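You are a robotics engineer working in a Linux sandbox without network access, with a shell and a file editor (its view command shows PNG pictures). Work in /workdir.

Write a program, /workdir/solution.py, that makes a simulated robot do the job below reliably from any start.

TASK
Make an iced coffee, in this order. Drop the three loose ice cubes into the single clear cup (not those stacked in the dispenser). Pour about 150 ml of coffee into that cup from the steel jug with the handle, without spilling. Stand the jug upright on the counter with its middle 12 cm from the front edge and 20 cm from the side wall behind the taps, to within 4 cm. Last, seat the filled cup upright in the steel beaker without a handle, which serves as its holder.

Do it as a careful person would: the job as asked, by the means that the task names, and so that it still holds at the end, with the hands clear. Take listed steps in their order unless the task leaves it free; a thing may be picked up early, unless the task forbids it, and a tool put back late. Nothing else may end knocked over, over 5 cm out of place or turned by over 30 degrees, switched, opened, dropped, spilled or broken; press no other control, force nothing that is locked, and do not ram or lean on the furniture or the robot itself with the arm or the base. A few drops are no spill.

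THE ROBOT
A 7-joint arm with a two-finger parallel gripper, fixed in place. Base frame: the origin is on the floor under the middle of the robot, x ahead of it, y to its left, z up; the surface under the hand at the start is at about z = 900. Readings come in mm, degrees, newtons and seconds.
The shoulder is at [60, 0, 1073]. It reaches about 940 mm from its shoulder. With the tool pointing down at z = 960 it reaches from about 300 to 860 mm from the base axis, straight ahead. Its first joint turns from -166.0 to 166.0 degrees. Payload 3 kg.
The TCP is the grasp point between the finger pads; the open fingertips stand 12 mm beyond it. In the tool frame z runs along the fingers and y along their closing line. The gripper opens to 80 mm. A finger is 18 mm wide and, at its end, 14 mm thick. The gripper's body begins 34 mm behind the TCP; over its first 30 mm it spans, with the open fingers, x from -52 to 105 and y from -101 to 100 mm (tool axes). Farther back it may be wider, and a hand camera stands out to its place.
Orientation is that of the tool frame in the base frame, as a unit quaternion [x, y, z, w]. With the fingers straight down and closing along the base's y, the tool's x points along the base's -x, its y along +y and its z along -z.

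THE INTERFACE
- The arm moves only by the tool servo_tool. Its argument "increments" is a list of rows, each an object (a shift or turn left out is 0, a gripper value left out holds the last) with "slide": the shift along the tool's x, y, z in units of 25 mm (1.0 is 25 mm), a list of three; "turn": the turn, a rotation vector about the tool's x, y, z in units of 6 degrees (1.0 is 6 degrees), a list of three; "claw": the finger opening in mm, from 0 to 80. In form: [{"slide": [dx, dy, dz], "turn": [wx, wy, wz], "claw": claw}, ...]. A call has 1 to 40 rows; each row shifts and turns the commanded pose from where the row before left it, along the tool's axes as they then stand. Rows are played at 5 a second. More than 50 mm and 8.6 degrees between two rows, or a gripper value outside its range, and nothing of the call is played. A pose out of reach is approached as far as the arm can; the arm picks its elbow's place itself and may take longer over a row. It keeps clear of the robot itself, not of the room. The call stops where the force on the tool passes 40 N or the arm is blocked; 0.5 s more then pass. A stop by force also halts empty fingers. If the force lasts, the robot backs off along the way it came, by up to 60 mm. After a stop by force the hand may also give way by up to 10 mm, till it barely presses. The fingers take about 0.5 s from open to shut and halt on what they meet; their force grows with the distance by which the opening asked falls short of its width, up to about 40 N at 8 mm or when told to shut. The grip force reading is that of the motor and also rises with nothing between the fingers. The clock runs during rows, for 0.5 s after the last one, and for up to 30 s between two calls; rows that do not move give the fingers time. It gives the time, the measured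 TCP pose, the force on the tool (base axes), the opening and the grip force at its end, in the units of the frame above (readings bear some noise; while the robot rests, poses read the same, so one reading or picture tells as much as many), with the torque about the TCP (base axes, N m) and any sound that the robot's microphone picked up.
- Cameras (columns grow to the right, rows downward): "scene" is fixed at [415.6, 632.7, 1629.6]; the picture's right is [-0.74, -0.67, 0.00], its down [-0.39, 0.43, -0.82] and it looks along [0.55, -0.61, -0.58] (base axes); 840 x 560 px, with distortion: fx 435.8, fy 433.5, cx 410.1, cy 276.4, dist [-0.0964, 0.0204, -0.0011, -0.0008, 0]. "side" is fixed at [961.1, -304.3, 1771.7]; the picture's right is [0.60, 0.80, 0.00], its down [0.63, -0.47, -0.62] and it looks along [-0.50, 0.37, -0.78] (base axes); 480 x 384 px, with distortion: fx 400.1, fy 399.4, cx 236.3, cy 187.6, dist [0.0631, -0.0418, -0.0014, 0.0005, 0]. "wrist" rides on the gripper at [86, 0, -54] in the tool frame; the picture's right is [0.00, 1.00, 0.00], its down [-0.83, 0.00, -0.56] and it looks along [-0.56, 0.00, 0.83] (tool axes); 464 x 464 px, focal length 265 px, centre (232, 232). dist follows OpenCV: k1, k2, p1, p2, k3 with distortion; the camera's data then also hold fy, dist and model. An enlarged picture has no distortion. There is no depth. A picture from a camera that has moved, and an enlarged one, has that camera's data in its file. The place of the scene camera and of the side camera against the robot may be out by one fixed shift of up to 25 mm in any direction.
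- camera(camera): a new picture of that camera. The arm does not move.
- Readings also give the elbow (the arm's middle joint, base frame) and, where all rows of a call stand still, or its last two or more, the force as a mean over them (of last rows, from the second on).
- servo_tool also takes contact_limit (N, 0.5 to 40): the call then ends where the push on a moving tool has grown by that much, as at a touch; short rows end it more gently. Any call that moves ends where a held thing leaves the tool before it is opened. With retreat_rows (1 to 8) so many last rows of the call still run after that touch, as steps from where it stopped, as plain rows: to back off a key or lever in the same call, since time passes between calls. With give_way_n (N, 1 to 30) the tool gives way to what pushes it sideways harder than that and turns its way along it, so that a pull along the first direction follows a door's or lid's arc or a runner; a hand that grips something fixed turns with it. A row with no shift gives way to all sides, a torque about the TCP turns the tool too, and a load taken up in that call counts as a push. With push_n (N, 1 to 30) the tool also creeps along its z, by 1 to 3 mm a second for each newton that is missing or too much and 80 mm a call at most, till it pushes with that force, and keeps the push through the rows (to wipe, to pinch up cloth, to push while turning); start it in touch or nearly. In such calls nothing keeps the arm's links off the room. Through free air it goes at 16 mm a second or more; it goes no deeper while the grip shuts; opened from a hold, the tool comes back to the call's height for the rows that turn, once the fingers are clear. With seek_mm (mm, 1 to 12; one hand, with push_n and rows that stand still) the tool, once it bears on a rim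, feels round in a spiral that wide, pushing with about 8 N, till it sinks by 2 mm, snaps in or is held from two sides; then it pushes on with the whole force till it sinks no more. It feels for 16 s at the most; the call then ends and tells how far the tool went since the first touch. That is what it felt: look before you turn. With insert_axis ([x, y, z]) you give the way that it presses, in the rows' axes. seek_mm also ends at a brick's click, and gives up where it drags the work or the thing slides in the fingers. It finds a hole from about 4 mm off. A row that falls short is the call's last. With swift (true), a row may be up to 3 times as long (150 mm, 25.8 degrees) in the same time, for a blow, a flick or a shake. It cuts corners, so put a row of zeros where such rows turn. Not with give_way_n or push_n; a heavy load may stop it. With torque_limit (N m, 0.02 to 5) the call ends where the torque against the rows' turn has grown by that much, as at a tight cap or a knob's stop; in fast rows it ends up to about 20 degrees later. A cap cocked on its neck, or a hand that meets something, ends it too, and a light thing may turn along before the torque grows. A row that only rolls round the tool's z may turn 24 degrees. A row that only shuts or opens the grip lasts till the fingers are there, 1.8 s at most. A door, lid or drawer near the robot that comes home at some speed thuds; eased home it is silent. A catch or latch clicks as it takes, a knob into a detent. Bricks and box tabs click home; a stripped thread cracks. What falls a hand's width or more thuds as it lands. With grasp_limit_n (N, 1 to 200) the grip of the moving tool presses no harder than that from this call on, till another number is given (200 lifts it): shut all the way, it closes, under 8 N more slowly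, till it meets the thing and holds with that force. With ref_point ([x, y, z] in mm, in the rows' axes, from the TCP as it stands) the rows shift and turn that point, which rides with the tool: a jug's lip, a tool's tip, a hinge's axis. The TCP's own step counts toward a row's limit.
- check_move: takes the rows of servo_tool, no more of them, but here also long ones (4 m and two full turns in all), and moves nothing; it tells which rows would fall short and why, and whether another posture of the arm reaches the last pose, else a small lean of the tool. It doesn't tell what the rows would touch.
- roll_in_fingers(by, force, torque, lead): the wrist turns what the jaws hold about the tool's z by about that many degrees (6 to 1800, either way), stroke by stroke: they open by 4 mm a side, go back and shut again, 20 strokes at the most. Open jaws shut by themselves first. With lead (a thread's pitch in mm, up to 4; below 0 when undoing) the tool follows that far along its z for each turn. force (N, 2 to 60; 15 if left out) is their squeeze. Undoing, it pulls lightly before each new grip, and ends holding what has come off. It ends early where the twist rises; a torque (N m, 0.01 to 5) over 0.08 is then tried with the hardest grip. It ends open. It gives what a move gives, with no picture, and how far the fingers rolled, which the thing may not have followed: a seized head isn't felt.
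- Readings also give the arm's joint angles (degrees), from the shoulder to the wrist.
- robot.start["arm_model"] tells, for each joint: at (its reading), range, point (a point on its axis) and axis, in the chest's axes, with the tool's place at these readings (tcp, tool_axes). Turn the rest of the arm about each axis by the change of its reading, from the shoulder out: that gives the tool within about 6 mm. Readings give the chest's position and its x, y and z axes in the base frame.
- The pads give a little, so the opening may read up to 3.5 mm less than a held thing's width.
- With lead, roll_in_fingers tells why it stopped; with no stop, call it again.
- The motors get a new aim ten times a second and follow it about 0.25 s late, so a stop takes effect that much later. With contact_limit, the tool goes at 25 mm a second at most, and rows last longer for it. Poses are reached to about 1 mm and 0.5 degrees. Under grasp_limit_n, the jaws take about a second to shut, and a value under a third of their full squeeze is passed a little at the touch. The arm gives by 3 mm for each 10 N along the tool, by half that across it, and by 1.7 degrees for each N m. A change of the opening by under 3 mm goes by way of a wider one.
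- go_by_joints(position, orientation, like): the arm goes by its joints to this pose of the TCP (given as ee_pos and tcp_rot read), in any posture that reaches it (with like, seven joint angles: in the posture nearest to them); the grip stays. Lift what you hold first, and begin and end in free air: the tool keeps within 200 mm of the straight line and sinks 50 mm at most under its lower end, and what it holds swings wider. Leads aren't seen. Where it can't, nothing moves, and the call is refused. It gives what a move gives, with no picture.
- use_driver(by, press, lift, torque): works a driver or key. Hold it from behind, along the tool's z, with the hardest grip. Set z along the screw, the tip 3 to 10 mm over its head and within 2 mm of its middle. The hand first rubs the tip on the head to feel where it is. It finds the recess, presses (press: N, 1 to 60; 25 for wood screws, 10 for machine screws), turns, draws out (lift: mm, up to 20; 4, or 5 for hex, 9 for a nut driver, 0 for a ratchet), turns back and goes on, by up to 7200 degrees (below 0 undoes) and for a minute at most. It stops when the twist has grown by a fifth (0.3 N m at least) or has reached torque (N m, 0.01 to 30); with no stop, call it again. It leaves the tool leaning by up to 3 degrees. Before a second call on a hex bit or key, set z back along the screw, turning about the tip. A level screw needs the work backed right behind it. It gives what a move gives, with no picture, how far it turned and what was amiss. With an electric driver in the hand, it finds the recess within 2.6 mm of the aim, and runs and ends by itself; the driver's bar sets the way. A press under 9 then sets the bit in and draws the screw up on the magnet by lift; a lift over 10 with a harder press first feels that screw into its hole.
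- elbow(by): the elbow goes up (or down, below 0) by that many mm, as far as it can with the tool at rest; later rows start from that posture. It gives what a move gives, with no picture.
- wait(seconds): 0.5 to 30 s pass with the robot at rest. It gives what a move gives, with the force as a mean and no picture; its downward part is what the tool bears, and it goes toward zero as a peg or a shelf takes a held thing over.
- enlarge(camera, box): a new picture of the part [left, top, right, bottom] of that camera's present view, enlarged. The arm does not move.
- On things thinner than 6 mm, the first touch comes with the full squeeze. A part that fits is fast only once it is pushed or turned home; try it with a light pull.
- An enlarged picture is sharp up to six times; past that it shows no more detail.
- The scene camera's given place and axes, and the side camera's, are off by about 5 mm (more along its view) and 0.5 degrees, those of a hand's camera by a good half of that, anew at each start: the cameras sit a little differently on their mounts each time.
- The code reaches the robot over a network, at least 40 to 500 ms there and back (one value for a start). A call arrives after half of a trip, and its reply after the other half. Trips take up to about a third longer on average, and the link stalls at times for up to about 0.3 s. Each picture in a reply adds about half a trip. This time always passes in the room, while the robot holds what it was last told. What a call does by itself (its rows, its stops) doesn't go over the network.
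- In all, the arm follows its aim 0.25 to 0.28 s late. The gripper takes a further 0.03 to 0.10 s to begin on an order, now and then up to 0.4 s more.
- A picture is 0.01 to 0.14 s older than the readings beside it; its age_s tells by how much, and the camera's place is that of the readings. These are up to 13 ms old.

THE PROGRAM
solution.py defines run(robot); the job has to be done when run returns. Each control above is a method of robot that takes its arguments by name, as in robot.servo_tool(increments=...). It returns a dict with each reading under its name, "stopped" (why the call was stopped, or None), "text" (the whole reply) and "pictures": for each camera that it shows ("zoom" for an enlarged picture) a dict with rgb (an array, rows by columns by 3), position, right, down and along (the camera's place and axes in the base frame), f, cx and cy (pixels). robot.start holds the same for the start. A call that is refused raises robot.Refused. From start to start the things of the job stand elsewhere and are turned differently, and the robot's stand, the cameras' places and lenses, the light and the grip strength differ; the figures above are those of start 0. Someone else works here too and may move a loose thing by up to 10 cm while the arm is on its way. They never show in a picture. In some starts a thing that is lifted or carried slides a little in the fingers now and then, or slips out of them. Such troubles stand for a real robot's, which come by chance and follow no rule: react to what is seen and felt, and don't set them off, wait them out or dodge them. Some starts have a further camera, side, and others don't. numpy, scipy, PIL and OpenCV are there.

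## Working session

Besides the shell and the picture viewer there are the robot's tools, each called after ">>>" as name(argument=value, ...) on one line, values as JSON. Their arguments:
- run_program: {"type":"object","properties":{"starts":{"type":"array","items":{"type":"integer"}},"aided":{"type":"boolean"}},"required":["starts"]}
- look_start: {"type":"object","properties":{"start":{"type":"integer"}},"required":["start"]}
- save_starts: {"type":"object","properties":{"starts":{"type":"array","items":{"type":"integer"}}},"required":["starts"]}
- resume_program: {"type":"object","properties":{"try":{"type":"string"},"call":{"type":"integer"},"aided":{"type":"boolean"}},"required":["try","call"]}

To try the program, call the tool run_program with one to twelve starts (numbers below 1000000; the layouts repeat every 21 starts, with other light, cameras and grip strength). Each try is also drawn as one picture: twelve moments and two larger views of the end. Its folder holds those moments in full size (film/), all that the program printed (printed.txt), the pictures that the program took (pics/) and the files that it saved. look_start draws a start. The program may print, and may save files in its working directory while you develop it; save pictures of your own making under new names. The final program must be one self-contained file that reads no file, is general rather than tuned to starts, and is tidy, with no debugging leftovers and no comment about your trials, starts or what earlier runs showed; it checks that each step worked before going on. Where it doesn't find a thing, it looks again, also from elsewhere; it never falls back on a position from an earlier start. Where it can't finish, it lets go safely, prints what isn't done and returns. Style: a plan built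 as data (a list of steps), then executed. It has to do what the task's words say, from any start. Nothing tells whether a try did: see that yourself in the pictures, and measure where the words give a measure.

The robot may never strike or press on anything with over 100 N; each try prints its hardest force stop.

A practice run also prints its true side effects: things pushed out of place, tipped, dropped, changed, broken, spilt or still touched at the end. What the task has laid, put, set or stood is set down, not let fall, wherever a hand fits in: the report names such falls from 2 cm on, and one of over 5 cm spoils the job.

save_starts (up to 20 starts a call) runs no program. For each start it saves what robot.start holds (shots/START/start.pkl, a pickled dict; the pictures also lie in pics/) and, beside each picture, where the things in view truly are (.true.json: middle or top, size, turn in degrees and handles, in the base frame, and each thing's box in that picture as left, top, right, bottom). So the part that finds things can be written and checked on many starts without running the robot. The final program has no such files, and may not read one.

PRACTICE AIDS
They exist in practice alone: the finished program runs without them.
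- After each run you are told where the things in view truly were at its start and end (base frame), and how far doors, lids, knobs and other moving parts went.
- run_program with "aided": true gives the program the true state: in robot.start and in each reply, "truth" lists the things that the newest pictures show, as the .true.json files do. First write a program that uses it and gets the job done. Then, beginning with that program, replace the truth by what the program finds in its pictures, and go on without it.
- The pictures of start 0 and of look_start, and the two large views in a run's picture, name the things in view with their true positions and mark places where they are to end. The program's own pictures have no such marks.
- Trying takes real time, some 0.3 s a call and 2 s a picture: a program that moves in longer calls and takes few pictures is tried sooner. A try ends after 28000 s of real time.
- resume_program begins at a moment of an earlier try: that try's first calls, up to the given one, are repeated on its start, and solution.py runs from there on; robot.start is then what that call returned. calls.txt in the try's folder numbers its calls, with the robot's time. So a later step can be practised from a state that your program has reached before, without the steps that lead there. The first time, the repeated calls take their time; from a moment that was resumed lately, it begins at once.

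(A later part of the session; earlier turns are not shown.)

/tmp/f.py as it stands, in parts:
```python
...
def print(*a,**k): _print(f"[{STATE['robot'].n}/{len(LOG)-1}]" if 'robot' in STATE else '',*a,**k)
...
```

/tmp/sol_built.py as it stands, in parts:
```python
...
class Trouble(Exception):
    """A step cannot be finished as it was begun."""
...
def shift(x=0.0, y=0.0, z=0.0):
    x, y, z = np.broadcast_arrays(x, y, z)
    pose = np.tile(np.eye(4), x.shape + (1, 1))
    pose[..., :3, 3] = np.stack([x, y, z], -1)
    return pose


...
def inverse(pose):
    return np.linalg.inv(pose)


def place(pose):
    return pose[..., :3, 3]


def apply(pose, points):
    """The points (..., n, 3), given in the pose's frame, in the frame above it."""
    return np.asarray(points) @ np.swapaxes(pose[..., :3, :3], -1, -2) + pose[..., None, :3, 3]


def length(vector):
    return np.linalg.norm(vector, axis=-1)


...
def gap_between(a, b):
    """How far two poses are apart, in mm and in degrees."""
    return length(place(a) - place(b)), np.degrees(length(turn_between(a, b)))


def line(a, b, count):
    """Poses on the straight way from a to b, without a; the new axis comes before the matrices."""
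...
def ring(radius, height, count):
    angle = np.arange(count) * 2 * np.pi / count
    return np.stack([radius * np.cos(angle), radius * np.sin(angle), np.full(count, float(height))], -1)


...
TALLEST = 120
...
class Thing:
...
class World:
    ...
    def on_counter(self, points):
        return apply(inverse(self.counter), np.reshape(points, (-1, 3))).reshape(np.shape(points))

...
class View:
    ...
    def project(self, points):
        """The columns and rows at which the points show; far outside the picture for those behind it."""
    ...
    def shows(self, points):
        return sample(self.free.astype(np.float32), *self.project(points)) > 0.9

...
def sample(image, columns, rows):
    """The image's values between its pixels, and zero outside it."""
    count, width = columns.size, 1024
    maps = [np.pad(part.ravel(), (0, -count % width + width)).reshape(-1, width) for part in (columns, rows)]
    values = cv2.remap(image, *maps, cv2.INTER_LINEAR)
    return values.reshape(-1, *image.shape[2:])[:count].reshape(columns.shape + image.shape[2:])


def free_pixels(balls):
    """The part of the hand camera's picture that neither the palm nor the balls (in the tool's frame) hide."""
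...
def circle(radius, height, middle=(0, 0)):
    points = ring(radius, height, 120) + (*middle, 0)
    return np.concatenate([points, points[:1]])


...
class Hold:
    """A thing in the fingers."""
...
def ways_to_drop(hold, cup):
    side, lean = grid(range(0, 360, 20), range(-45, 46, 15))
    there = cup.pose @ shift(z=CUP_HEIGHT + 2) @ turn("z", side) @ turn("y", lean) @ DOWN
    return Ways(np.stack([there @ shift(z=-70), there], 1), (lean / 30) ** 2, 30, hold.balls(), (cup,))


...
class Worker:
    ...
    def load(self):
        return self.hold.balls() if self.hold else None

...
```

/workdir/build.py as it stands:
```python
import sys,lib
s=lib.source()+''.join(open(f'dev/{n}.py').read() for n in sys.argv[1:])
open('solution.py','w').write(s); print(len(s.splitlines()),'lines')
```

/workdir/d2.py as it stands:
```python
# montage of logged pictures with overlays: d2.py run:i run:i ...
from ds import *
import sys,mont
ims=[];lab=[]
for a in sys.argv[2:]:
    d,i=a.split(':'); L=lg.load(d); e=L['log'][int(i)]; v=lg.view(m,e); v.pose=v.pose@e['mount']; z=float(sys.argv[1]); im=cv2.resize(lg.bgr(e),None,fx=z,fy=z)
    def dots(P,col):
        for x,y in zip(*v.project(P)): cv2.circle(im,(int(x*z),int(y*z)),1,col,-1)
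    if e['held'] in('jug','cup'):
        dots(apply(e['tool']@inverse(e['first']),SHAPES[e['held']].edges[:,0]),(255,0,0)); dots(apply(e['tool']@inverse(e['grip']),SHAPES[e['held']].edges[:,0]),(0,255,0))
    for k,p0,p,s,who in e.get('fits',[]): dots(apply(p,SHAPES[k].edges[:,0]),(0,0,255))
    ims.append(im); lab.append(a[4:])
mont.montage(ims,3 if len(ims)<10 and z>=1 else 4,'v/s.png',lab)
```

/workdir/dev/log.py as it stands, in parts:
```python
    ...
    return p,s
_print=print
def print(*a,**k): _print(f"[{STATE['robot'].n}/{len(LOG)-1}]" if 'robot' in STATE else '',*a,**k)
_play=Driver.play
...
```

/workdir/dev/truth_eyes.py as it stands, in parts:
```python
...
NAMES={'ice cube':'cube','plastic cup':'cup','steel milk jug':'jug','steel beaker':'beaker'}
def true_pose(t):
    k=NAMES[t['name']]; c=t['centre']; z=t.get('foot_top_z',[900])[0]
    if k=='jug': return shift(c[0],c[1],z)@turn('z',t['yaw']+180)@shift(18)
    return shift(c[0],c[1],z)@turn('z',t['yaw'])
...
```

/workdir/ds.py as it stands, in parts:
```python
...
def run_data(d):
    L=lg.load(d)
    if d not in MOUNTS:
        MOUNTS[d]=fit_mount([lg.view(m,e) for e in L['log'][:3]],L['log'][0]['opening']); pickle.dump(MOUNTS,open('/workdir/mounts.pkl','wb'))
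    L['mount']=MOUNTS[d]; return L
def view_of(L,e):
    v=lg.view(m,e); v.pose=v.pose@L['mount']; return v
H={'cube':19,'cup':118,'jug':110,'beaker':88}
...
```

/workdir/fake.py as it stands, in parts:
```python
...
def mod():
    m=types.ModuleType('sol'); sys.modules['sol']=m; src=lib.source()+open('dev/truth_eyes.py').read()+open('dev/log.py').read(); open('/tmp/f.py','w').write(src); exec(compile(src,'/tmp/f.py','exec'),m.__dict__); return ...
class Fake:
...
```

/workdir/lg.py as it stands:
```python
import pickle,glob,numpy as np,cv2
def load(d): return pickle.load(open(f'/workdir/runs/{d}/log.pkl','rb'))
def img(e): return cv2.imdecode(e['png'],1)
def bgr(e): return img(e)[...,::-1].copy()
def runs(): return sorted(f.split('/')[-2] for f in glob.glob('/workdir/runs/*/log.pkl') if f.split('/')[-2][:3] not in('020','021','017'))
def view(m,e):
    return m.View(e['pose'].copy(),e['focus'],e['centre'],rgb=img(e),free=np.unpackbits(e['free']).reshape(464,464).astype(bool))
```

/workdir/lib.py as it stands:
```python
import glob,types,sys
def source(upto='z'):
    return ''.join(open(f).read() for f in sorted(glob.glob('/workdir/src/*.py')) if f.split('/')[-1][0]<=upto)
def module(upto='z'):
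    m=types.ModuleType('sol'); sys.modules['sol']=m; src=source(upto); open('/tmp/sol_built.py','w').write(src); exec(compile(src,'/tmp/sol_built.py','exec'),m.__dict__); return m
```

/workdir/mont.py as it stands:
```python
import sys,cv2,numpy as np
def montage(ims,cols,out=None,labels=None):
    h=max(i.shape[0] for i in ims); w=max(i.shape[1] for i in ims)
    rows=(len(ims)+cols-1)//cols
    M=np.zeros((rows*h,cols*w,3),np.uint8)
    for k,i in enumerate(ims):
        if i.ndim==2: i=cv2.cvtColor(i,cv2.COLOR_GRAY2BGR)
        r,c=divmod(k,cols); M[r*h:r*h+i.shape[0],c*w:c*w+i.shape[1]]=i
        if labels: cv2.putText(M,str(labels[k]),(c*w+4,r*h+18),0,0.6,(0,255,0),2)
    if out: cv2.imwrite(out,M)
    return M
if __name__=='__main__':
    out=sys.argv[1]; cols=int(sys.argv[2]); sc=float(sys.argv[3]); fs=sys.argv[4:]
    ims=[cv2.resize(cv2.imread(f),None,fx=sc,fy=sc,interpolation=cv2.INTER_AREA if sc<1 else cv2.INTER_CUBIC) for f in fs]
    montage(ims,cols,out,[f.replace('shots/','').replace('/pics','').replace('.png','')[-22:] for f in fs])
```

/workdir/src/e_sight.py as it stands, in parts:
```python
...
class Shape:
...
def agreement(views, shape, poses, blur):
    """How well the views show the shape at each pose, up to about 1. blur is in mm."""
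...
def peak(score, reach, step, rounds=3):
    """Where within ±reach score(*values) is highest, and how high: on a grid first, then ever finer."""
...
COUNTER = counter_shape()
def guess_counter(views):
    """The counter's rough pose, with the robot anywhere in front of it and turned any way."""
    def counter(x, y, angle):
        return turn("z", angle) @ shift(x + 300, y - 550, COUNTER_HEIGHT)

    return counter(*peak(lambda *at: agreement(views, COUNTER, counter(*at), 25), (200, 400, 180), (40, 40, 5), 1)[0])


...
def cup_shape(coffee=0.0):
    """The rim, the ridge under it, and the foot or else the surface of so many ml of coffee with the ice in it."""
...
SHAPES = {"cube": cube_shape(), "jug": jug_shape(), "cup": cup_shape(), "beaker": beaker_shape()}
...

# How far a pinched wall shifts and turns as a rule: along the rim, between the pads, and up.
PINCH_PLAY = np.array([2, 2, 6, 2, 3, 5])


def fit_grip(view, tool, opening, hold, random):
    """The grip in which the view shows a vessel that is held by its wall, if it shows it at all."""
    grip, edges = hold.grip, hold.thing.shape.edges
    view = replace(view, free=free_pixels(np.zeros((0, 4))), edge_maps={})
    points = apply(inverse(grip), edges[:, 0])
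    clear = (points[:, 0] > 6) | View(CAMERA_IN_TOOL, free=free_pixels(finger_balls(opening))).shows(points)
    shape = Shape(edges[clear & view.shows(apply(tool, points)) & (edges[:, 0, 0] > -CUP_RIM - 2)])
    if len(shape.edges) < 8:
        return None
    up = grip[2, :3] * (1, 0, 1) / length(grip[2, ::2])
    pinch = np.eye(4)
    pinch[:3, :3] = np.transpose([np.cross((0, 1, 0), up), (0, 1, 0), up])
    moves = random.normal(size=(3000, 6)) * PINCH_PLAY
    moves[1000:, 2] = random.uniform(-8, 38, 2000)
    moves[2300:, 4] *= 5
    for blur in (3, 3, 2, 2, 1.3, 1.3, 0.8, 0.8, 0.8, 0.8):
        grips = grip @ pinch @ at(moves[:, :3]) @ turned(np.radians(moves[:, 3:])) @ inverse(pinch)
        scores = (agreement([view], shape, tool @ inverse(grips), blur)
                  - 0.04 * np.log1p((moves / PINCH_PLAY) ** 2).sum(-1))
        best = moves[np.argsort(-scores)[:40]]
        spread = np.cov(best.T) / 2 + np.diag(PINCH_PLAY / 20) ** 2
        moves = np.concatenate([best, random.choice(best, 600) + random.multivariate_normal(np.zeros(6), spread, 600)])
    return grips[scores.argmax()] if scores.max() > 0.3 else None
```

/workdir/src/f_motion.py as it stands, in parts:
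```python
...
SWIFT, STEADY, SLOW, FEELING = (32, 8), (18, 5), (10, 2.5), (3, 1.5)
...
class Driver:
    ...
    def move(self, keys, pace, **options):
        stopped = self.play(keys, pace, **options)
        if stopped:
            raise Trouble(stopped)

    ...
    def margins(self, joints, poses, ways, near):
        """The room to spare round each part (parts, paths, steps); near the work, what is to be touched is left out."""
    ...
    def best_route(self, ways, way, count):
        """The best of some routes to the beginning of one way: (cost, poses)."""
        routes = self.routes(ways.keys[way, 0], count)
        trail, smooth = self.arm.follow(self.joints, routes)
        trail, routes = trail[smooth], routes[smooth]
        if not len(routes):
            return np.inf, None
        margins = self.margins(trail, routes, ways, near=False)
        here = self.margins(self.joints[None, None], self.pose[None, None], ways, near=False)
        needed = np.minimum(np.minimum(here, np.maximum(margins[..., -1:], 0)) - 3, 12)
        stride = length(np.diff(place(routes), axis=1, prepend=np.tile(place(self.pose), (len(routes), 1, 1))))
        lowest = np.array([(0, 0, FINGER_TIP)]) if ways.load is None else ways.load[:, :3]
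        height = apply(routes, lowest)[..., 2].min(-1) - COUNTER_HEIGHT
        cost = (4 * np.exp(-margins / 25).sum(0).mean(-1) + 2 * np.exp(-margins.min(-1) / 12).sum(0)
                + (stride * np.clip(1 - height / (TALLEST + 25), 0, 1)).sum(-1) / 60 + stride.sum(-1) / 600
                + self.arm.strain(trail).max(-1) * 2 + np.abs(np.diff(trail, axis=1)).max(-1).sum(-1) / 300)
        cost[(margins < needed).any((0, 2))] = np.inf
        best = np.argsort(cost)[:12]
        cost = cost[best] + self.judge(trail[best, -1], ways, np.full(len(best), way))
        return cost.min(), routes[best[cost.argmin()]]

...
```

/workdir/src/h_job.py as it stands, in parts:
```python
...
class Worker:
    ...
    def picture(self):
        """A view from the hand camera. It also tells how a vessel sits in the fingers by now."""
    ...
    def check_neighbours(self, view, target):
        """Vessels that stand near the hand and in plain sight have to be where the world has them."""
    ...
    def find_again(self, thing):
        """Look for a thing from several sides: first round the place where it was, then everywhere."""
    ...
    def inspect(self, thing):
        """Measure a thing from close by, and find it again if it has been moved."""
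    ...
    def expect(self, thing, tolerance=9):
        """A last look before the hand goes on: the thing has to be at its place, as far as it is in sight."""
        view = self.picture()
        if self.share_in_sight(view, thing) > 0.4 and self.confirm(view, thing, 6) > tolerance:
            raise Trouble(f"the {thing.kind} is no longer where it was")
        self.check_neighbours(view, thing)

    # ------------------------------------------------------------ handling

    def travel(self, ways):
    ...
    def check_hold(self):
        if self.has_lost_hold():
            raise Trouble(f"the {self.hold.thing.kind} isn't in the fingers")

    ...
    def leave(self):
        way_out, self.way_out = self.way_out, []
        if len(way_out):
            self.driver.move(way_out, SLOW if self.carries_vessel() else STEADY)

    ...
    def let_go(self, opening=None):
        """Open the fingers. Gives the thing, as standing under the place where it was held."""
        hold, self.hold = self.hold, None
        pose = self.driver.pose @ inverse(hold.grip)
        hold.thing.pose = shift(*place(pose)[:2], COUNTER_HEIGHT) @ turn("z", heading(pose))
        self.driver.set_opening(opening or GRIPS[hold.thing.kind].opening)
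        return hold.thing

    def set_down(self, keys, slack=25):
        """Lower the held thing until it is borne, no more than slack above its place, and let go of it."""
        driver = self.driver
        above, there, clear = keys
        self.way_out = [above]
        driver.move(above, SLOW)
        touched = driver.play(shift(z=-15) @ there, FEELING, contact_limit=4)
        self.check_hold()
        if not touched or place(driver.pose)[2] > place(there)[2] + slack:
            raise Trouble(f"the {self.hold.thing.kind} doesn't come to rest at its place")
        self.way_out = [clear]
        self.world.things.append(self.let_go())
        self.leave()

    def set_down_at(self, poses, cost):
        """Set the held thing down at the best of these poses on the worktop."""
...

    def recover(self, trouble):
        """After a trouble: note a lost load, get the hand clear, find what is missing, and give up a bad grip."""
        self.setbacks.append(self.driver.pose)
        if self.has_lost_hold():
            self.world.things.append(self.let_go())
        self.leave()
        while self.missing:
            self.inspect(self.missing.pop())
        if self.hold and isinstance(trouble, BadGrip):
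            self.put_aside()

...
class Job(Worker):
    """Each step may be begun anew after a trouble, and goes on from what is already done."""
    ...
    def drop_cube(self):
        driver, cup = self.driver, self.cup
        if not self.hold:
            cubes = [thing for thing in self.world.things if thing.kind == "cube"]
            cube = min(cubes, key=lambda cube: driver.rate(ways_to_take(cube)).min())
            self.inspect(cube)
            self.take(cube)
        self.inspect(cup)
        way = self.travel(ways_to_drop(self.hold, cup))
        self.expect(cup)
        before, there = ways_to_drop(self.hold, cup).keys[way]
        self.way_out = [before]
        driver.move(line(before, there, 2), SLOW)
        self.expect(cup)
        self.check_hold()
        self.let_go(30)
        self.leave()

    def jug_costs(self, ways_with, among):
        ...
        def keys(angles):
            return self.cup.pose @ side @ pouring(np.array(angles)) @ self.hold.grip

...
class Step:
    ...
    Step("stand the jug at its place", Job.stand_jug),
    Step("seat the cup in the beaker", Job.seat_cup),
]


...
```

View /workdir/v/s.png

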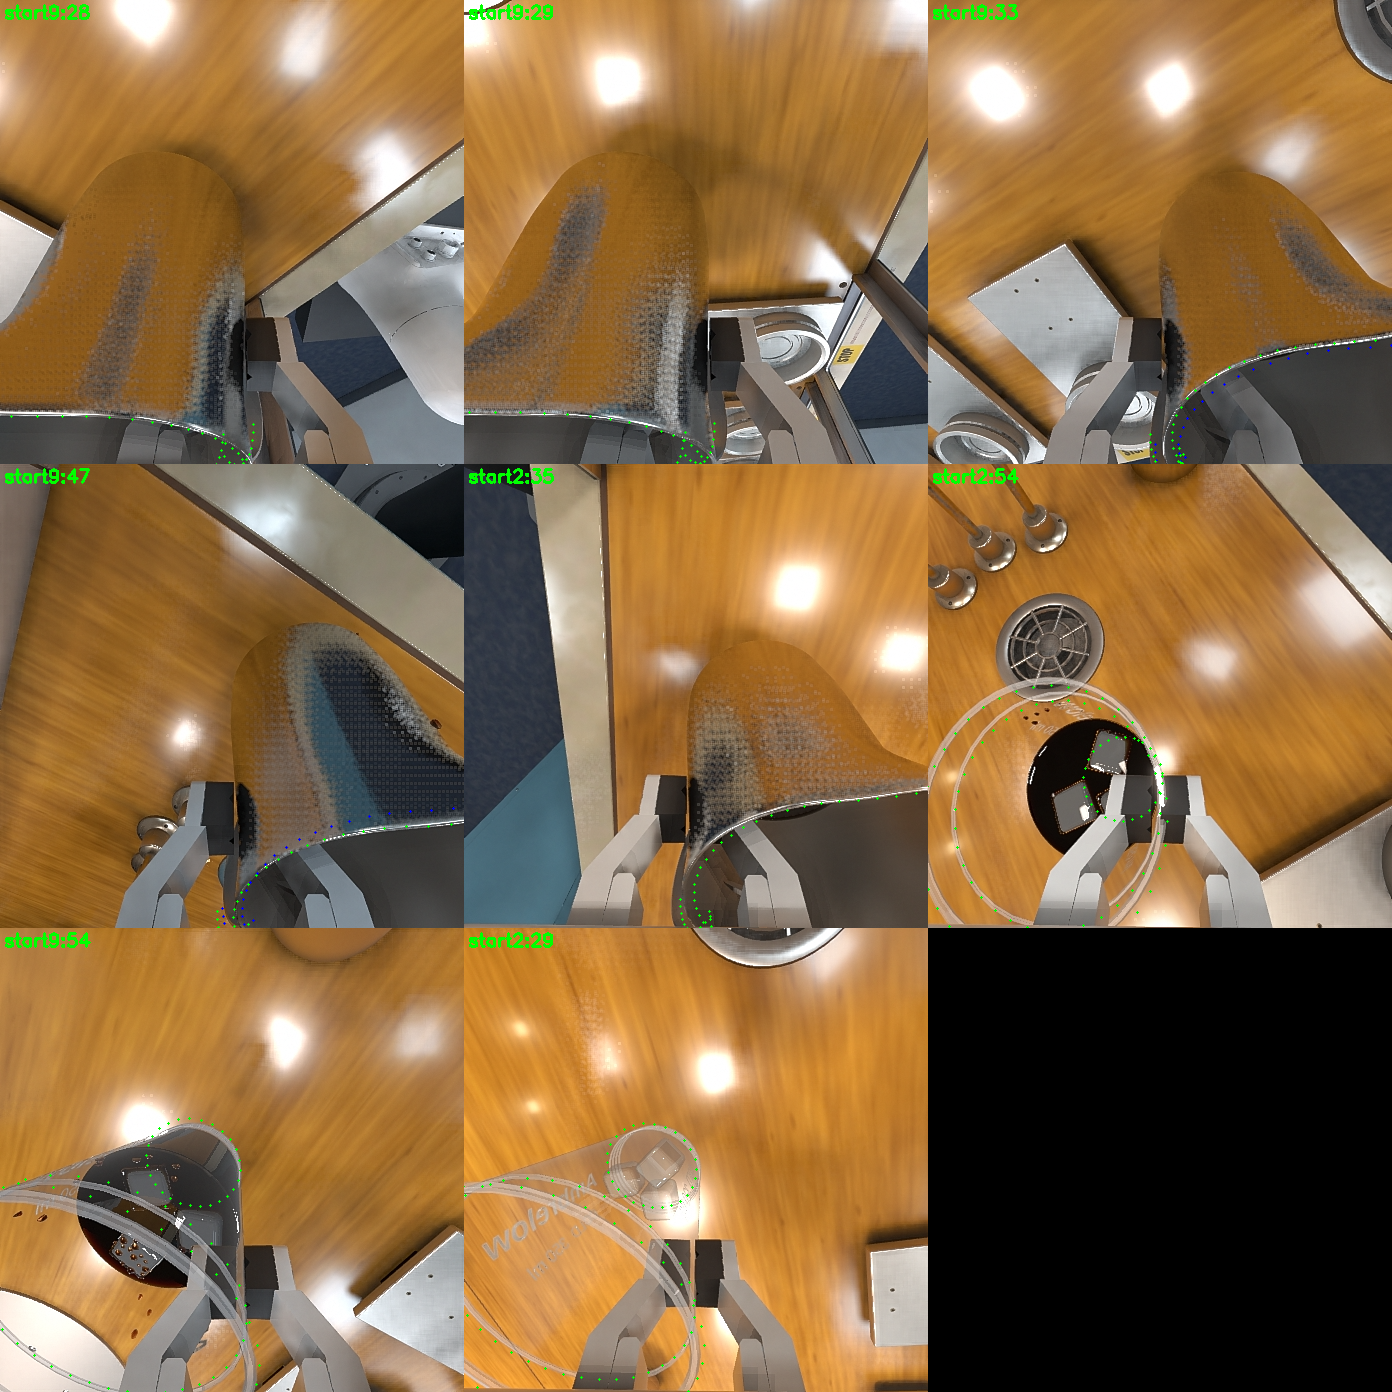

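```bash
cd /workdir && cat > p1.py <<'E'
from ds import *
import mont
ims=[];lab=[]
for d in lg.runs()[-14:]:
    L=run_data(d); e=L['log'][3]; v=view_of(L,e); im=lg.bgr(e)
    for x,col in ((17,(0,0,255)),(22,(0,255,0))):
        P=apply(e['tool'],np.array([(x,y,-34.) for y in range(-80,81,10)]))
        c,r=v.project(P)
        for a,b in zip(c,r): cv2.circle(im,(int(a),int(b)),1,col,-1)
    ims.append(im[330:]); lab.append(d+f" {r[8]:.0f}"); print(d,place(inverse(e['tool'])@v.pose).round(1),r[8].round())
mont.montage(ims,3,'v/s.png',lab)
E
python3 p1.py
```

```text
025_start1 [ 88.5   1.2 -51.7] 461.0
025_start12 [ 84.8   3.5 -52.3] 451.0
025_start2 [ 85.1   1.6 -53.2] 448.0
025_start5 [ 85.7  -0.7 -51.2] 461.0
025_start7 [ 85.3   2.2 -52.5] 451.0
025_start9 [ 81.3  -3.8 -46.7] 487.0
026_start0 [ 89.3  -0.4 -58.7] 422.0
026_start1 [ 88.2   0.1 -51.8] 460.0
026_start5 [ 85.9  -0.8 -50.5] 465.0
026_start9 [ 80.6  -3.5 -46.9] 482.0
027_start1 [ 88.5  -0.1 -52. ] 460.0
027_start2 [ 85.2   0.5 -51.4] 456.0
027_start5 [ 86.   -0.5 -51. ] 463.0
027_start9 [ 80.6  -3.6 -46.7] 484.0
```

View /workdir/v/s.png

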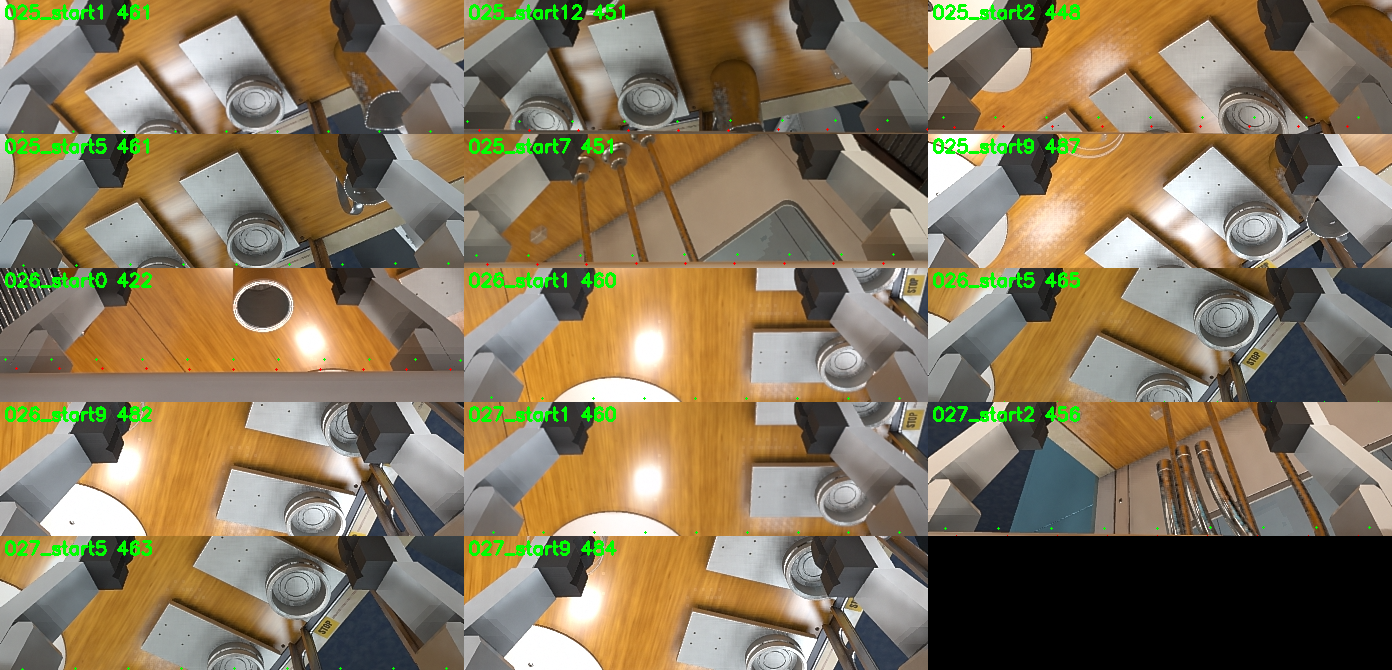

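```bash
cd /workdir && python3 - <<'E'
import re
p='src/e_sight.py'; s=open(p).read()
s=s.replace("""    view = replace(view, free=free_pixels(np.zeros((0, 4))), edge_maps={})
""","""    view = replace(view, free=np.ones_like(view.free), edge_maps={})
    view.free[int(view.project(place(tool @ PALM_EDGE))[1]):] = False
""")
s=s.replace("""PINCH_PLAY = np.array([2, 2, 6, 2, 3, 5])
""","""PINCH_PLAY = np.array([2, 2, 6, 2, 3, 5])
PALM_EDGE = shift(22, 0, -34)
""")
open(p,'w').write(s)
E
cat > p2.py <<'E'
from ds import *
import sys
rng=np.random.default_rng(0)
for d in sys.argv[1:]:
    L=lg.load(d)
    for i,e in enumerate(L['log']):
        if e['held'] in('jug','cup'):
            v=lg.view(m,e); v.pose=v.pose@e['mount']; k=e['held']
            h=Hold(Thing(k,SHAPES[k] if k=='jug' else cup_shape(e['poured'])),e['first'])
            g=fit_grip(v,e['tool'],e['opening'],h,rng)
            t=[t for t in e['truth'] if NAMES[t['name']]==k]
            if g is None: print(d,i,k,'unseen'); continue
            p=e['tool']@inverse(g); c=place(p@(shift(-18,0,55) if k=='jug' else shift(0,0,59)))
            print(d,i,k,'depth %.0f/%.0f'%(H[k]-place(g)[2],H[k]-place(e['first'])[2]),'sw %.0f'%gap_between(g,e['first'])[1],(p[:3,:3].T@(np.array(t[0]['centre'])-c)).round().astype(int) if t else '')
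E
python3 p2.py 027_start9 027_start1 2>&1 | tail -50; python3 d2.py 0.75 027_start9:{34,35,36,38,40,41,42,43,44,45,46,51}
```

```text
027_start9 28 jug depth 26/27 sw 3 [ 0 -2  0]
027_start9 29 jug depth 27/27 sw 1 [ 0 -2  0]
027_start9 33 jug depth 25/24 sw 1 [1 0 0]
027_start9 34 jug depth 22/24 sw 2 [2 0 1]
027_start9 35 jug depth 21/24 sw 3 [3 2 3]
027_start9 36 jug depth 21/24 sw 1 [2 1 2]
027_start9 37 jug depth 20/24 sw 3 [3 1 5]
027_start9 38 jug depth 22/24 sw 1 [3 1 2]
027_start9 39 jug depth 23/24 sw 1 [2 0 1]
027_start9 40 jug depth 24/24 sw 3 [1 0 1]
027_start9 41 jug depth 23/24 sw 1 [2 0 1]
027_start9 42 jug depth 22/24 sw 1 [2 1 2]
027_start9 43 jug depth 23/24 sw 2 [2 1 1]
027_start9 44 jug depth 23/24 sw 2 [2 0 1]
027_start9 45 jug depth 23/24 sw 1 [2 0 1]
027_start9 46 jug depth 24/24 sw 1 [3 0 0]
027_start9 47 jug depth 23/24 sw 6 [ 5  4 -1]
027_start9 54 cup depth 26/25 sw 1 [-1 -1 -1]
027_start9 55 cup depth 27/25 sw 1 [-1 -1 -2]
027_start9 56 cup depth 27/25 sw 1 [-1 -1 -3]
027_start1 29 cup depth 26/26 sw 1 [-1  0  0]
027_start1 30 cup depth 26/26 sw 1 [ 0 -2  0]
027_start1 35 jug depth 25/25 sw 0 [ 0  1 -1]
027_start1 36 jug depth 23/25 sw 1 [ 0 -1 -2]
027_start1 37 jug depth 23/25 sw 0 [ 0 -1 -2]
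027_start1 38 jug depth 24/25 sw 1 [ 0  0 -3]
027_start1 39 jug depth 23/25 sw 1 [ 1  0 -2]
027_start1 40 jug depth 24/25 sw 1 [ 0  0 -2]
027_start1 41 jug depth 24/25 sw 1 [ 0  0 -2]
027_start1 42 jug depth 24/25 sw 1 [ 0  0 -2]
027_start1 43 jug depth 23/25 sw 0 [ 2  0 -1]
027_start1 44 jug depth 23/25 sw 0 [ 1  1 -2]
027_start1 45 jug depth 23/25 sw 1 [ 1  0 -2]
027_start1 46 jug depth 23/25 sw 1 [ 0  0 -1]
027_start1 47 jug depth 23/25 sw 1 [ 1  1 -3]
027_start1 53 cup depth 25/26 sw 2 [-1  0  0]
027_start1 54 cup depth 25/26 sw 2 [0 2 0]
027_start1 55 cup depth 25/26 sw 1 [0 1 1]
```

View /workdir/v/s.png

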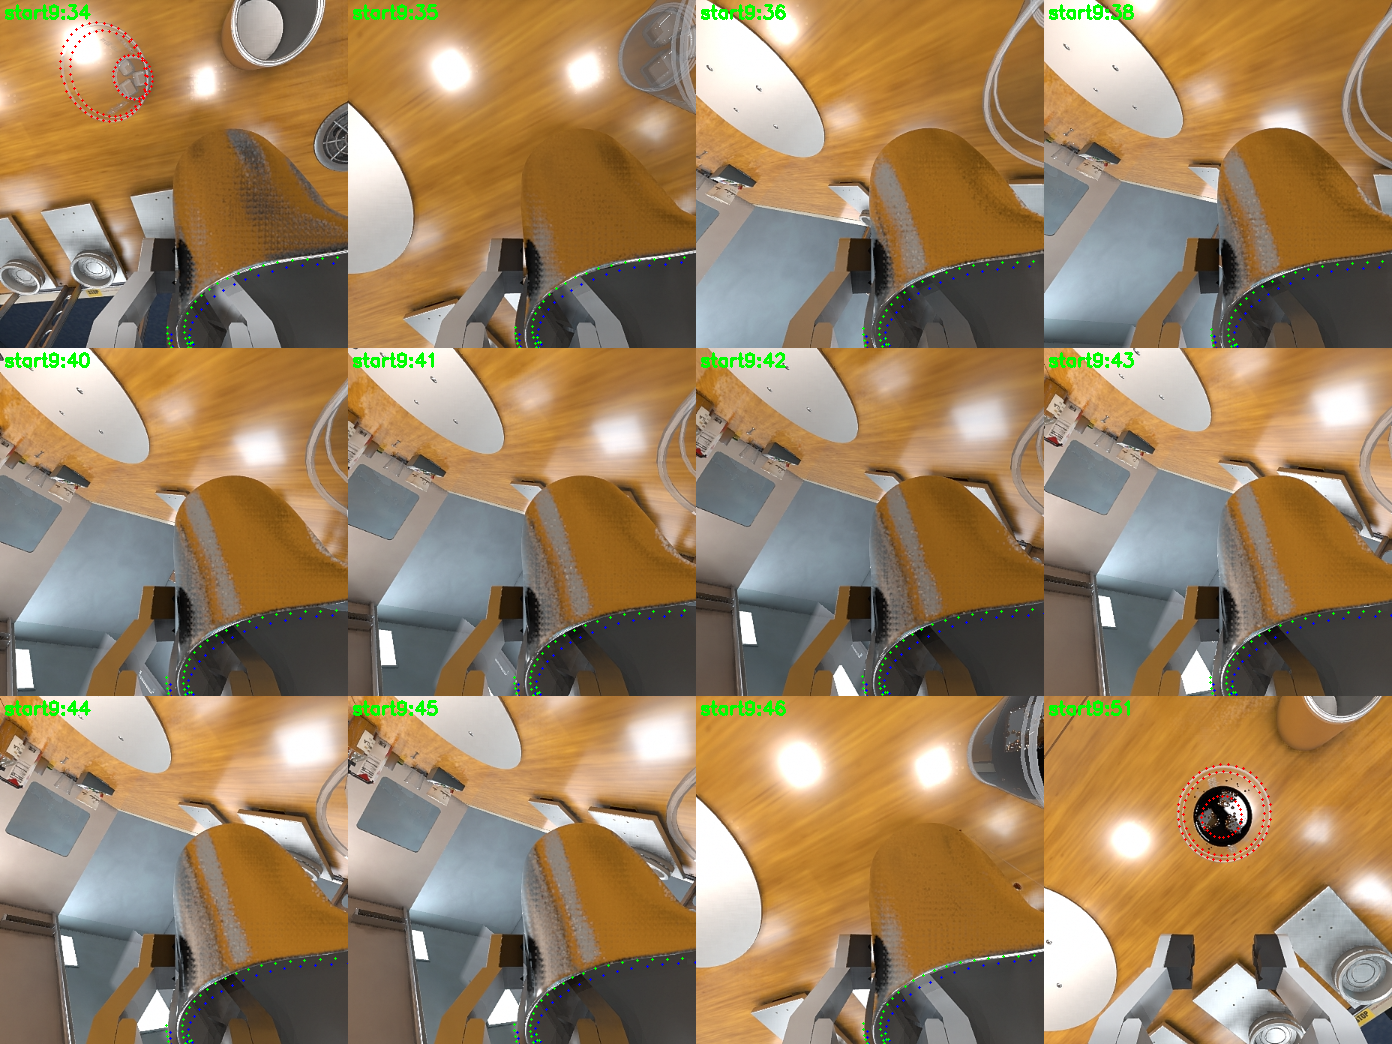

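```bash
cd /workdir && cat > p3.py <<'E'
from ds import *
import mont,sys
ims=[];lab=[]
for d in lg.runs()[-8:]:
    L=run_data(d)
    for i,e in enumerate(L['log']):
        cups=[t for t in e['truth'] if NAMES[t['name']]=='cup']
        if not cups or e['poured']>0 or e['held'] in('cup','jug') or e['who'][0]!='look_at' or e['who'][1]!='inspect': continue
        p=true_pose(cups[0]); v=view_of(L,e)
        if length(place(p)-place(v.pose))>360 or not v.shows(apply(p,ring(30,5,12))).all(): continue
        inside=[t for t in e['truth'] if NAMES[t['name']]=='cube' and length(np.array(t['centre'])[:2]-place(p)[:2])<35]
        c,r=[int(a) for a in v.project(place(p@shift(z=10)))]
        im=cv2.copyMakeBorder(lg.bgr(e),50,50,50,50,0)[r+10:r+90,c+10:c+90]
        ims.append(cv2.resize(im,None,fx=2,fy=2,interpolation=cv2.INTER_CUBIC)); lab.append(f"{d[9:]}:{i} n{len(inside)}")
        if len(inside)==3: print(d,i,[(round(t['centre'][2]-900),t['tilt']) for t in inside])
mont.montage(ims,8,'v/s.png',lab)
E
python3 p3.py
```

```text
026_start1 26 [(22, 90), (21, 0), (22, 90)]
026_start1 31 [(22, 90), (21, 0), (22, 90)]
026_start9 42 [(21, 0), (22, 90), (40, 92)]
027_start1 26 [(22, 90), (21, 0), (40, 92)]
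027_start1 31 [(22, 90), (21, 0), (22, 90)]
027_start1 32 [(22, 90), (21, 0), (22, 90)]
027_start2 26 [(22, 90), (23, 90), (21, 90)]
027_start2 31 [(22, 90), (23, 90), (21, 90)]
027_start2 32 [(22, 90), (23, 90), (21, 90)]
027_start5 26 [(22, 90), (21, 0), (21, 0)]
027_start5 31 [(22, 90), (21, 0), (21, 0)]
```

View /workdir/v/s.png

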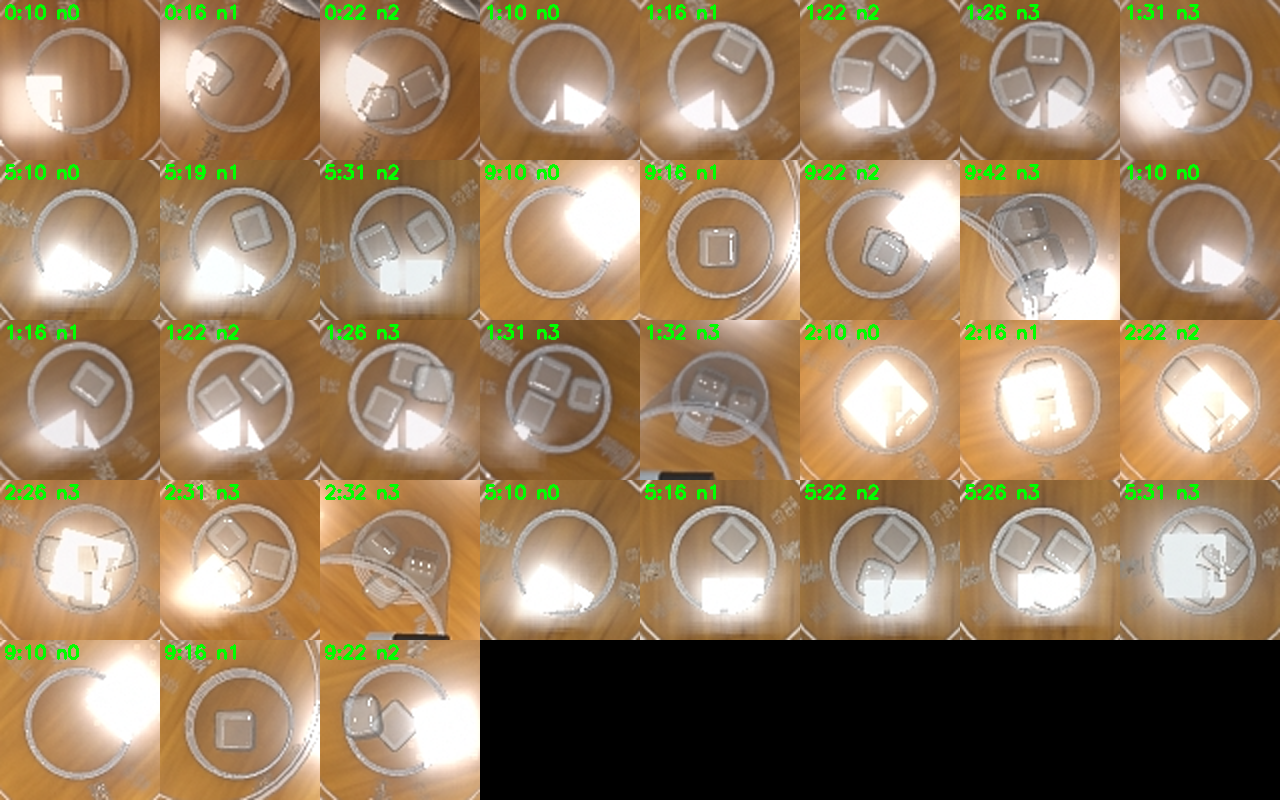

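```bash
cd /workdir && python3 - <<'E'
p='src/e_sight.py'; s=open(p).read()
s=s.replace('''# How far a pinched wall''','''def change_in_cup(cup, first, second):
    """The share of the cup's lower part that looks different in two views from the same place."""
    points = apply(cup.pose, np.concatenate([ring(r, z, 2 * r) for r in range(2, 29, 3) for z in (12, 32)]))
    first, second = [sample(cv2.GaussianBlur(np.dstack(view.tones), (0, 0), 1), *view.project(points))
                     for view in (first, second)]
    return (np.abs(second - first).sum(-1) > 0.15).mean()


# How far a pinched wall''')
s=s.replace("""    return counter(*peak(lambda *at: agreement(views, COUNTER, counter(*at), 25), (200, 400, 180), (40, 40, 5), 1)[0])
""","""    best, _ = peak(lambda *tried: agreement(views, COUNTER, counter(*tried), 25), (200, 400, 180), (40, 40, 5), 1)
    return counter(*best)
""")
open(p,'w').write(s)

p='src/h_job.py'; s=open(p).read()
s=s.replace("""        self.check_neighbours(view, thing)

    # ------------------------------------------------------------ handling""","""        self.check_neighbours(view, thing)
        return view

    # ------------------------------------------------------------ handling""")
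s=s.replace("""        self.expect(cup)
        before, there = ways_to_drop(self.hold, cup).keys[way]
        self.way_out = [before]
        driver.move(line(before, there, 2), SLOW)
        self.expect(cup)
        self.check_hold()
        self.let_go(30)
        self.leave()
""","""        earlier = self.expect(cup)
        before, there = ways_to_drop(self.hold, cup).keys[way]
        self.way_out = [before]
        driver.move(line(before, there, 2), SLOW)
        self.expect(cup)
        cube = self.let_go(30)
        self.leave()
        if change_in_cup(cup, earlier, self.picture()) < 0.02:
            self.world.things.append(cube)
            raise Trouble("the cube doesn't show in the cup")
""")
s=s.replace("""    Step("seat the cup in the beaker", Job.seat_cup),
""","""    Step("seat the cup in the beaker", Job.seat_cup),
    Step("see that the jug is still at its place", Job.stand_jug),
""")
open(p,'w').write(s)

p='src/f_motion.py'; s=open(p).read()
s=s.replace("""        cost = (4 * np.exp(-margins / 25).sum(0).mean(-1) + 2 * np.exp(-margins.min(-1) / 12).sum(0)
                + (stride * np.clip(1 - height / (TALLEST + 25), 0, 1)).sum(-1) / 60 + stride.sum(-1) / 600
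""","""        over_floor = (self.world.on_counter(place(routes))[..., 0] < 60) & (ways.load is not None)
        toll = 1 / 600 + np.clip(1 - height / (TALLEST + 25), 0, 1) / 60 + over_floor / 150
        cost = (4 * np.exp(-margins / 25).sum(0).mean(-1) + 2 * np.exp(-margins.min(-1) / 12).sum(0)
                + (stride * toll).sum(-1)
""")
open(p,'w').write(s)

p='dev/log.py'; s=open(p).read()
s=s.replace("_print=print\n","""_change=change_in_cup
def change_in_cup(*a):
    c=_change(*a); LOG[-1]['change']=c; print('   change %.3f'%c) if c<0.1 else None; return c
_print=print
""")
open(p,'w').write(s)
E
cat fake.py | head -80; cat dev/truth_eyes.py
```

```text
import sys,pickle,numpy as np,lib,types,copy,time
from lay import truth
from scipy.spatial.transform import Rotation as Rot
def mod():
    m=types.ModuleType('sol'); sys.modules['sol']=m; src=lib.source()+open('dev/truth_eyes.py').read()+open('dev/log.py').read(); open('/tmp/f.py','w').write(src); exec(compile(src,'/tmp/f.py','exec'),m.__dict__); return m
class Fake:
    class Refused(Exception): pass
    def __init__(s,S,i,jit=0):
        s.S=S; s.start=pickle.load(open(f'shots/{i}/start.pkl','rb')); s.arm=S.Arm(s.start); s.q=np.array(s.start['joint angles'],float); s.T=s.arm.tool(s.q); s.op=80; s.t=0
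        T=truth(i); s.start['truth']=T; s.th=[[S.NAMES[t['name']],S.true_pose(t),t['name']] for t in T if t['name'] in S.NAMES]; s.held=None; s.ml=0; s.rooms=[]; s.w=S.World(S.true_counter(T)); s.info=[]
        rng=np.random.default_rng(jit)
        if jit:
            for t in s.th:
                for _ in range(50):
                    p=S.shift(*rng.uniform(-70,70,2))@t[1]@S.turn('z',rng.uniform(0,360)); s.w.things=[S.Thing(o[0],None,o[1]) for o in s.th if o is not t]
                    B=np.array([(x,0,20,r) for x,r,_,_ in S.CYLINDERS[t[0]]]); u=s.w.on_counter(S.place(p))
                    if s.w.clearance(p[None],B,worktop=False)[0]>15 and u[0]>(60 if t[0]=='cube' else 85) and np.hypot(*p[:2,3])<max(np.hypot(*t[1][:2,3])+20,880): t[1]=p; break
            s.w.things=[]
    def rep(s,**k):
        S=s.S; tr=[]
        for t in s.th:
            p=s.T@s.g if t is s.held else t[1]; c=S.place(p@S.shift(-18 if t[0]=='jug' else 0,0,S.HEIGHTS[t[0]]/2))
            tr.append(dict(name=t[2],centre=c,yaw=S.heading(p)+(180 if t[0]=='jug' else 0),tilt=S.tilt(p),foot_top_z=[p[2,3]]))
        return dict(time=s.t,ee_pos=S.place(s.T),tcp_rot=Rot.from_matrix(s.T[:3,:3]).as_quat(),opening=s.op,stopped=None,truth=tr,torque=[0,0,0],**{'joint angles':s.q})|k
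    def camera(s,camera):
        c=s.T@s.S.CAMERA_IN_TOOL; r=s.rep(); r['pictures']={camera:dict(right=c[:3,0],down=c[:3,1],along=c[:3,2],position=c[:3,3],f=265.4,cx=232,cy=232,rgb=np.zeros((464,464,3),np.uint8))}; return r
    def wait(s,seconds):
        s.t+=seconds
        if s.held and s.held[0]=='jug': s.ml=max(s.ml,(s.S.tilt(s.T@s.g)-53)*9)
        return s.rep(**{'mean force':[0,0,{'jug':-4.5+s.ml/102,'cup':-1.9,'cube':-.08,None:0}[s.held and s.held[0]]]})
    def servo_tool(s,increments,contact_limit=None,**k):
        S=s.S; assert len(increments)<=40; s.t+=.6; Q=[]; stop=None
        for r in increments:
            s.t+=.2
            if 'claw' in r:
                s.op=r['claw']
                if s.op==0:
                    t=min([t for t in s.th if t[1][2,3]<905],key=lambda t:S.length(S.place(t[1]@S.shift(z=S.HEIGHTS[t[0]]))-S.place(s.T))); s.held=t; s.g=S.inverse(s.T)@t[1]; s.op={'cube':20,'jug':15 if np.hypot(*(S.inverse(t[1])@s.T)[:2,3])>45 else 2,'cup':2.3}[t[0]]
                    s.info.append(f"{t[0][:3]}{180-S.tilt(s.T):.0f}")
                elif s.held: s.held[1]=s.T@s.g; s.held=None
                continue
            assert np.linalg.norm(r['slide'])<=2 and np.linalg.norm(r['turn'])*6<=8.6
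            s.T=s.T@S.at(np.multiply(r['slide'],25))@S.turned(np.radians(np.multiply(r['turn'],6))); s.q,ok=s.arm.solve(s.q,s.T,4); Q.append(s.q)
            if not ok: s.T=s.arm.tool(s.q); stop='short'; break
            if contact_limit and s.held and (s.T@s.g)[2,3]<(926 if s.held[0]=='cup' and any(t[0]=='beaker' and np.hypot(*(t[1]-s.T@s.g)[:2,3])<9 for t in s.th) else 900): stop='as much as was asked'; break
        if Q:
            Q=np.array(Q); s.w.things=[S.Thing(t[0],None,t[1]) for t in s.th if t is not s.held and t[1][2,3]<905]
            a=s.w.arm_clearance(s.arm,Q).min(); s.w.things=[]
            s.rooms.append((a,s.w.clearance(s.arm.tool(Q),S.HAND_BALLS).min(),-s.arm.strain(Q).max(),-abs(Q[:,2]).max()))
        return s.rep(stopped=stop)
if __name__=='__main__':
    import io,contextlib
    for a in sys.argv[1:]:
        i,j=(list(map(int,a.split(':')))+[0])[:2]; S=mod(); f=Fake(S,i,j); o=io.StringIO(); S.pickle=types.SimpleNamespace(dump=lambda *a:0)
        with contextlib.redirect_stdout(o): S.run(f)
        L=o.getvalue().splitlines(); print(a,'t',round(f.t),L[-1],'rooms',np.min(f.rooms,0).round(1),' '.join(f.info),[l[:70] for l in L[:-1] if 'done:' not in l[:18] and 'are poured' not in l][:3],flush=True)

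# ======== dev only: perception by truth
import pickle,sys,time
NAMES={'ice cube':'cube','plastic cup':'cup','steel milk jug':'jug','steel beaker':'beaker'}
def true_pose(t):
    k=NAMES[t['name']]; c=t['centre']; z=t.get('foot_top_z',[900])[0]
    if k=='jug': return shift(c[0],c[1],z)@turn('z',t['yaw']+180)@shift(18)
    return shift(c[0],c[1],z)@turn('z',t['yaw'])
def true_counter(T):
    c=[t for t in T if t['name']=='right counter corner'][0]
    return shift(*c['top'])@turn('z',c['yaw']+90)@shift(-160,-310)
STATE={}
def guess_counter(views): return true_counter(STATE['robot'].start['truth'])
def fit_counter(views,pose): return pose
def fit_mount(views,opening): return np.eye(4)
def search(views,world,thing,surplus=0):
    for v in views[::-1]:
        for t in v.truth:
            if NAMES.get(t['name'])==thing.kind and t['foot_top_z'][0]<903 and (thing.kind=='cube' or t['tilt']<10):
                p=true_pose(t)
                if all(length(place(p)-place(o.pose))>12 for o in world.things if o is not thing and o.kind==thing.kind): return p
def fit_thing(view,thing,reach):
    for t in view.truth:
        if NAMES.get(t['name'])==thing.kind:
            p=true_pose(t)
            if length(place(p)-place(thing.pose))<15:
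                p[2,3]=thing.pose[2,3]; return p
def fit_grip(view,tool,opening,hold,random): return hold.grip
```

```bash
cd /workdir && python3 - <<'E'
p='src/h_job.py'; s=open(p).read()
s=s.replace("""            self.world.things.append(cube)
            raise Trouble("the cube doesn't show in the cup")""","""            self.note_lost(cube)
            raise Trouble("the cube doesn't show in the cup")""")
s=s.replace("""    def recover(self, trouble):""","""    def note_lost(self, thing):
        self.world.things.append(thing)
        self.missing.append(thing)

    def recover(self, trouble):""")
s=s.replace("""            self.world.things.append(self.let_go())
        self.leave()
        while self.missing:
            self.inspect(self.missing.pop())""","""            self.note_lost(self.let_go())
        self.leave()
        while self.missing:
            self.find_again(self.missing.pop())""")
open(p,'w').write(s)
E
echo "def change_in_cup(*a): return 0.2" >> dev/truth_eyes.py
python3 - <<'E'
import lg
for d in lg.runs()[-6:]:
    L=lg.load(d); e=L['log'][-1]
    print(d,[(t['name'][:9],[round(c) for c in t['centre']],t['tilt']) for t in e['truth'] if 'cube' not in t['name']])
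    print('   ',[(m[1],m[2]) for m in L['moves'] if m[0]=='heard'])
E
OMP_NUM_THREADS=1 timeout 500 python3 fake.py 3 20; python3 build.py log
```

```text
026_start5 [('plastic c', [725, 49, 959], 0), ('steel mil', [478, 118, 955], 0), ('steel bea', [865, 395, 944], 0)]
    []
026_start9 [('plastic c', [569, -510, 988], 1), ('steel mil', [90, -432, 955], 0), ('steel bea', [569, -510, 944], 0)]
    [(32, 'thud')]
027_start1 [('plastic c', [760, 140, 987], 1), ('steel mil', [430, -197, 955], 0), ('steel bea', [760, 140, 944], 0)]
    [(32, 'thud')]
027_start2 [('plastic c', [636, 706, 982], 1), ('steel mil', [722, -46, 955], 0), ('steel bea', [636, 706, 944], 0)]
    []
027_start5 [('plastic c', [864, 397, 982], 1), ('steel mil', [377, -148, 955], 0), ('steel bea', [864, 397, 944], 0)]
    []
027_start9 [('plastic c', [564, -512, 983], 3), ('steel mil', [91, -438, 955], 0), ('steel bea', [565, -511, 944], 0)]
    [(32, 'thud')]
3 t 356 [161/54] cpu 16 pictures 55 rooms [ 23.   19.2  -0.3 -47.4] cub0 cub0 cub20 jug5 cup25 []
20 t 384 [180/61] cpu 22 pictures 62 rooms [ 34.7  20.1  -0.3 -48.6] cub0 cub0 cub22 jug11 jug21 cup25 []
1537 lines
```

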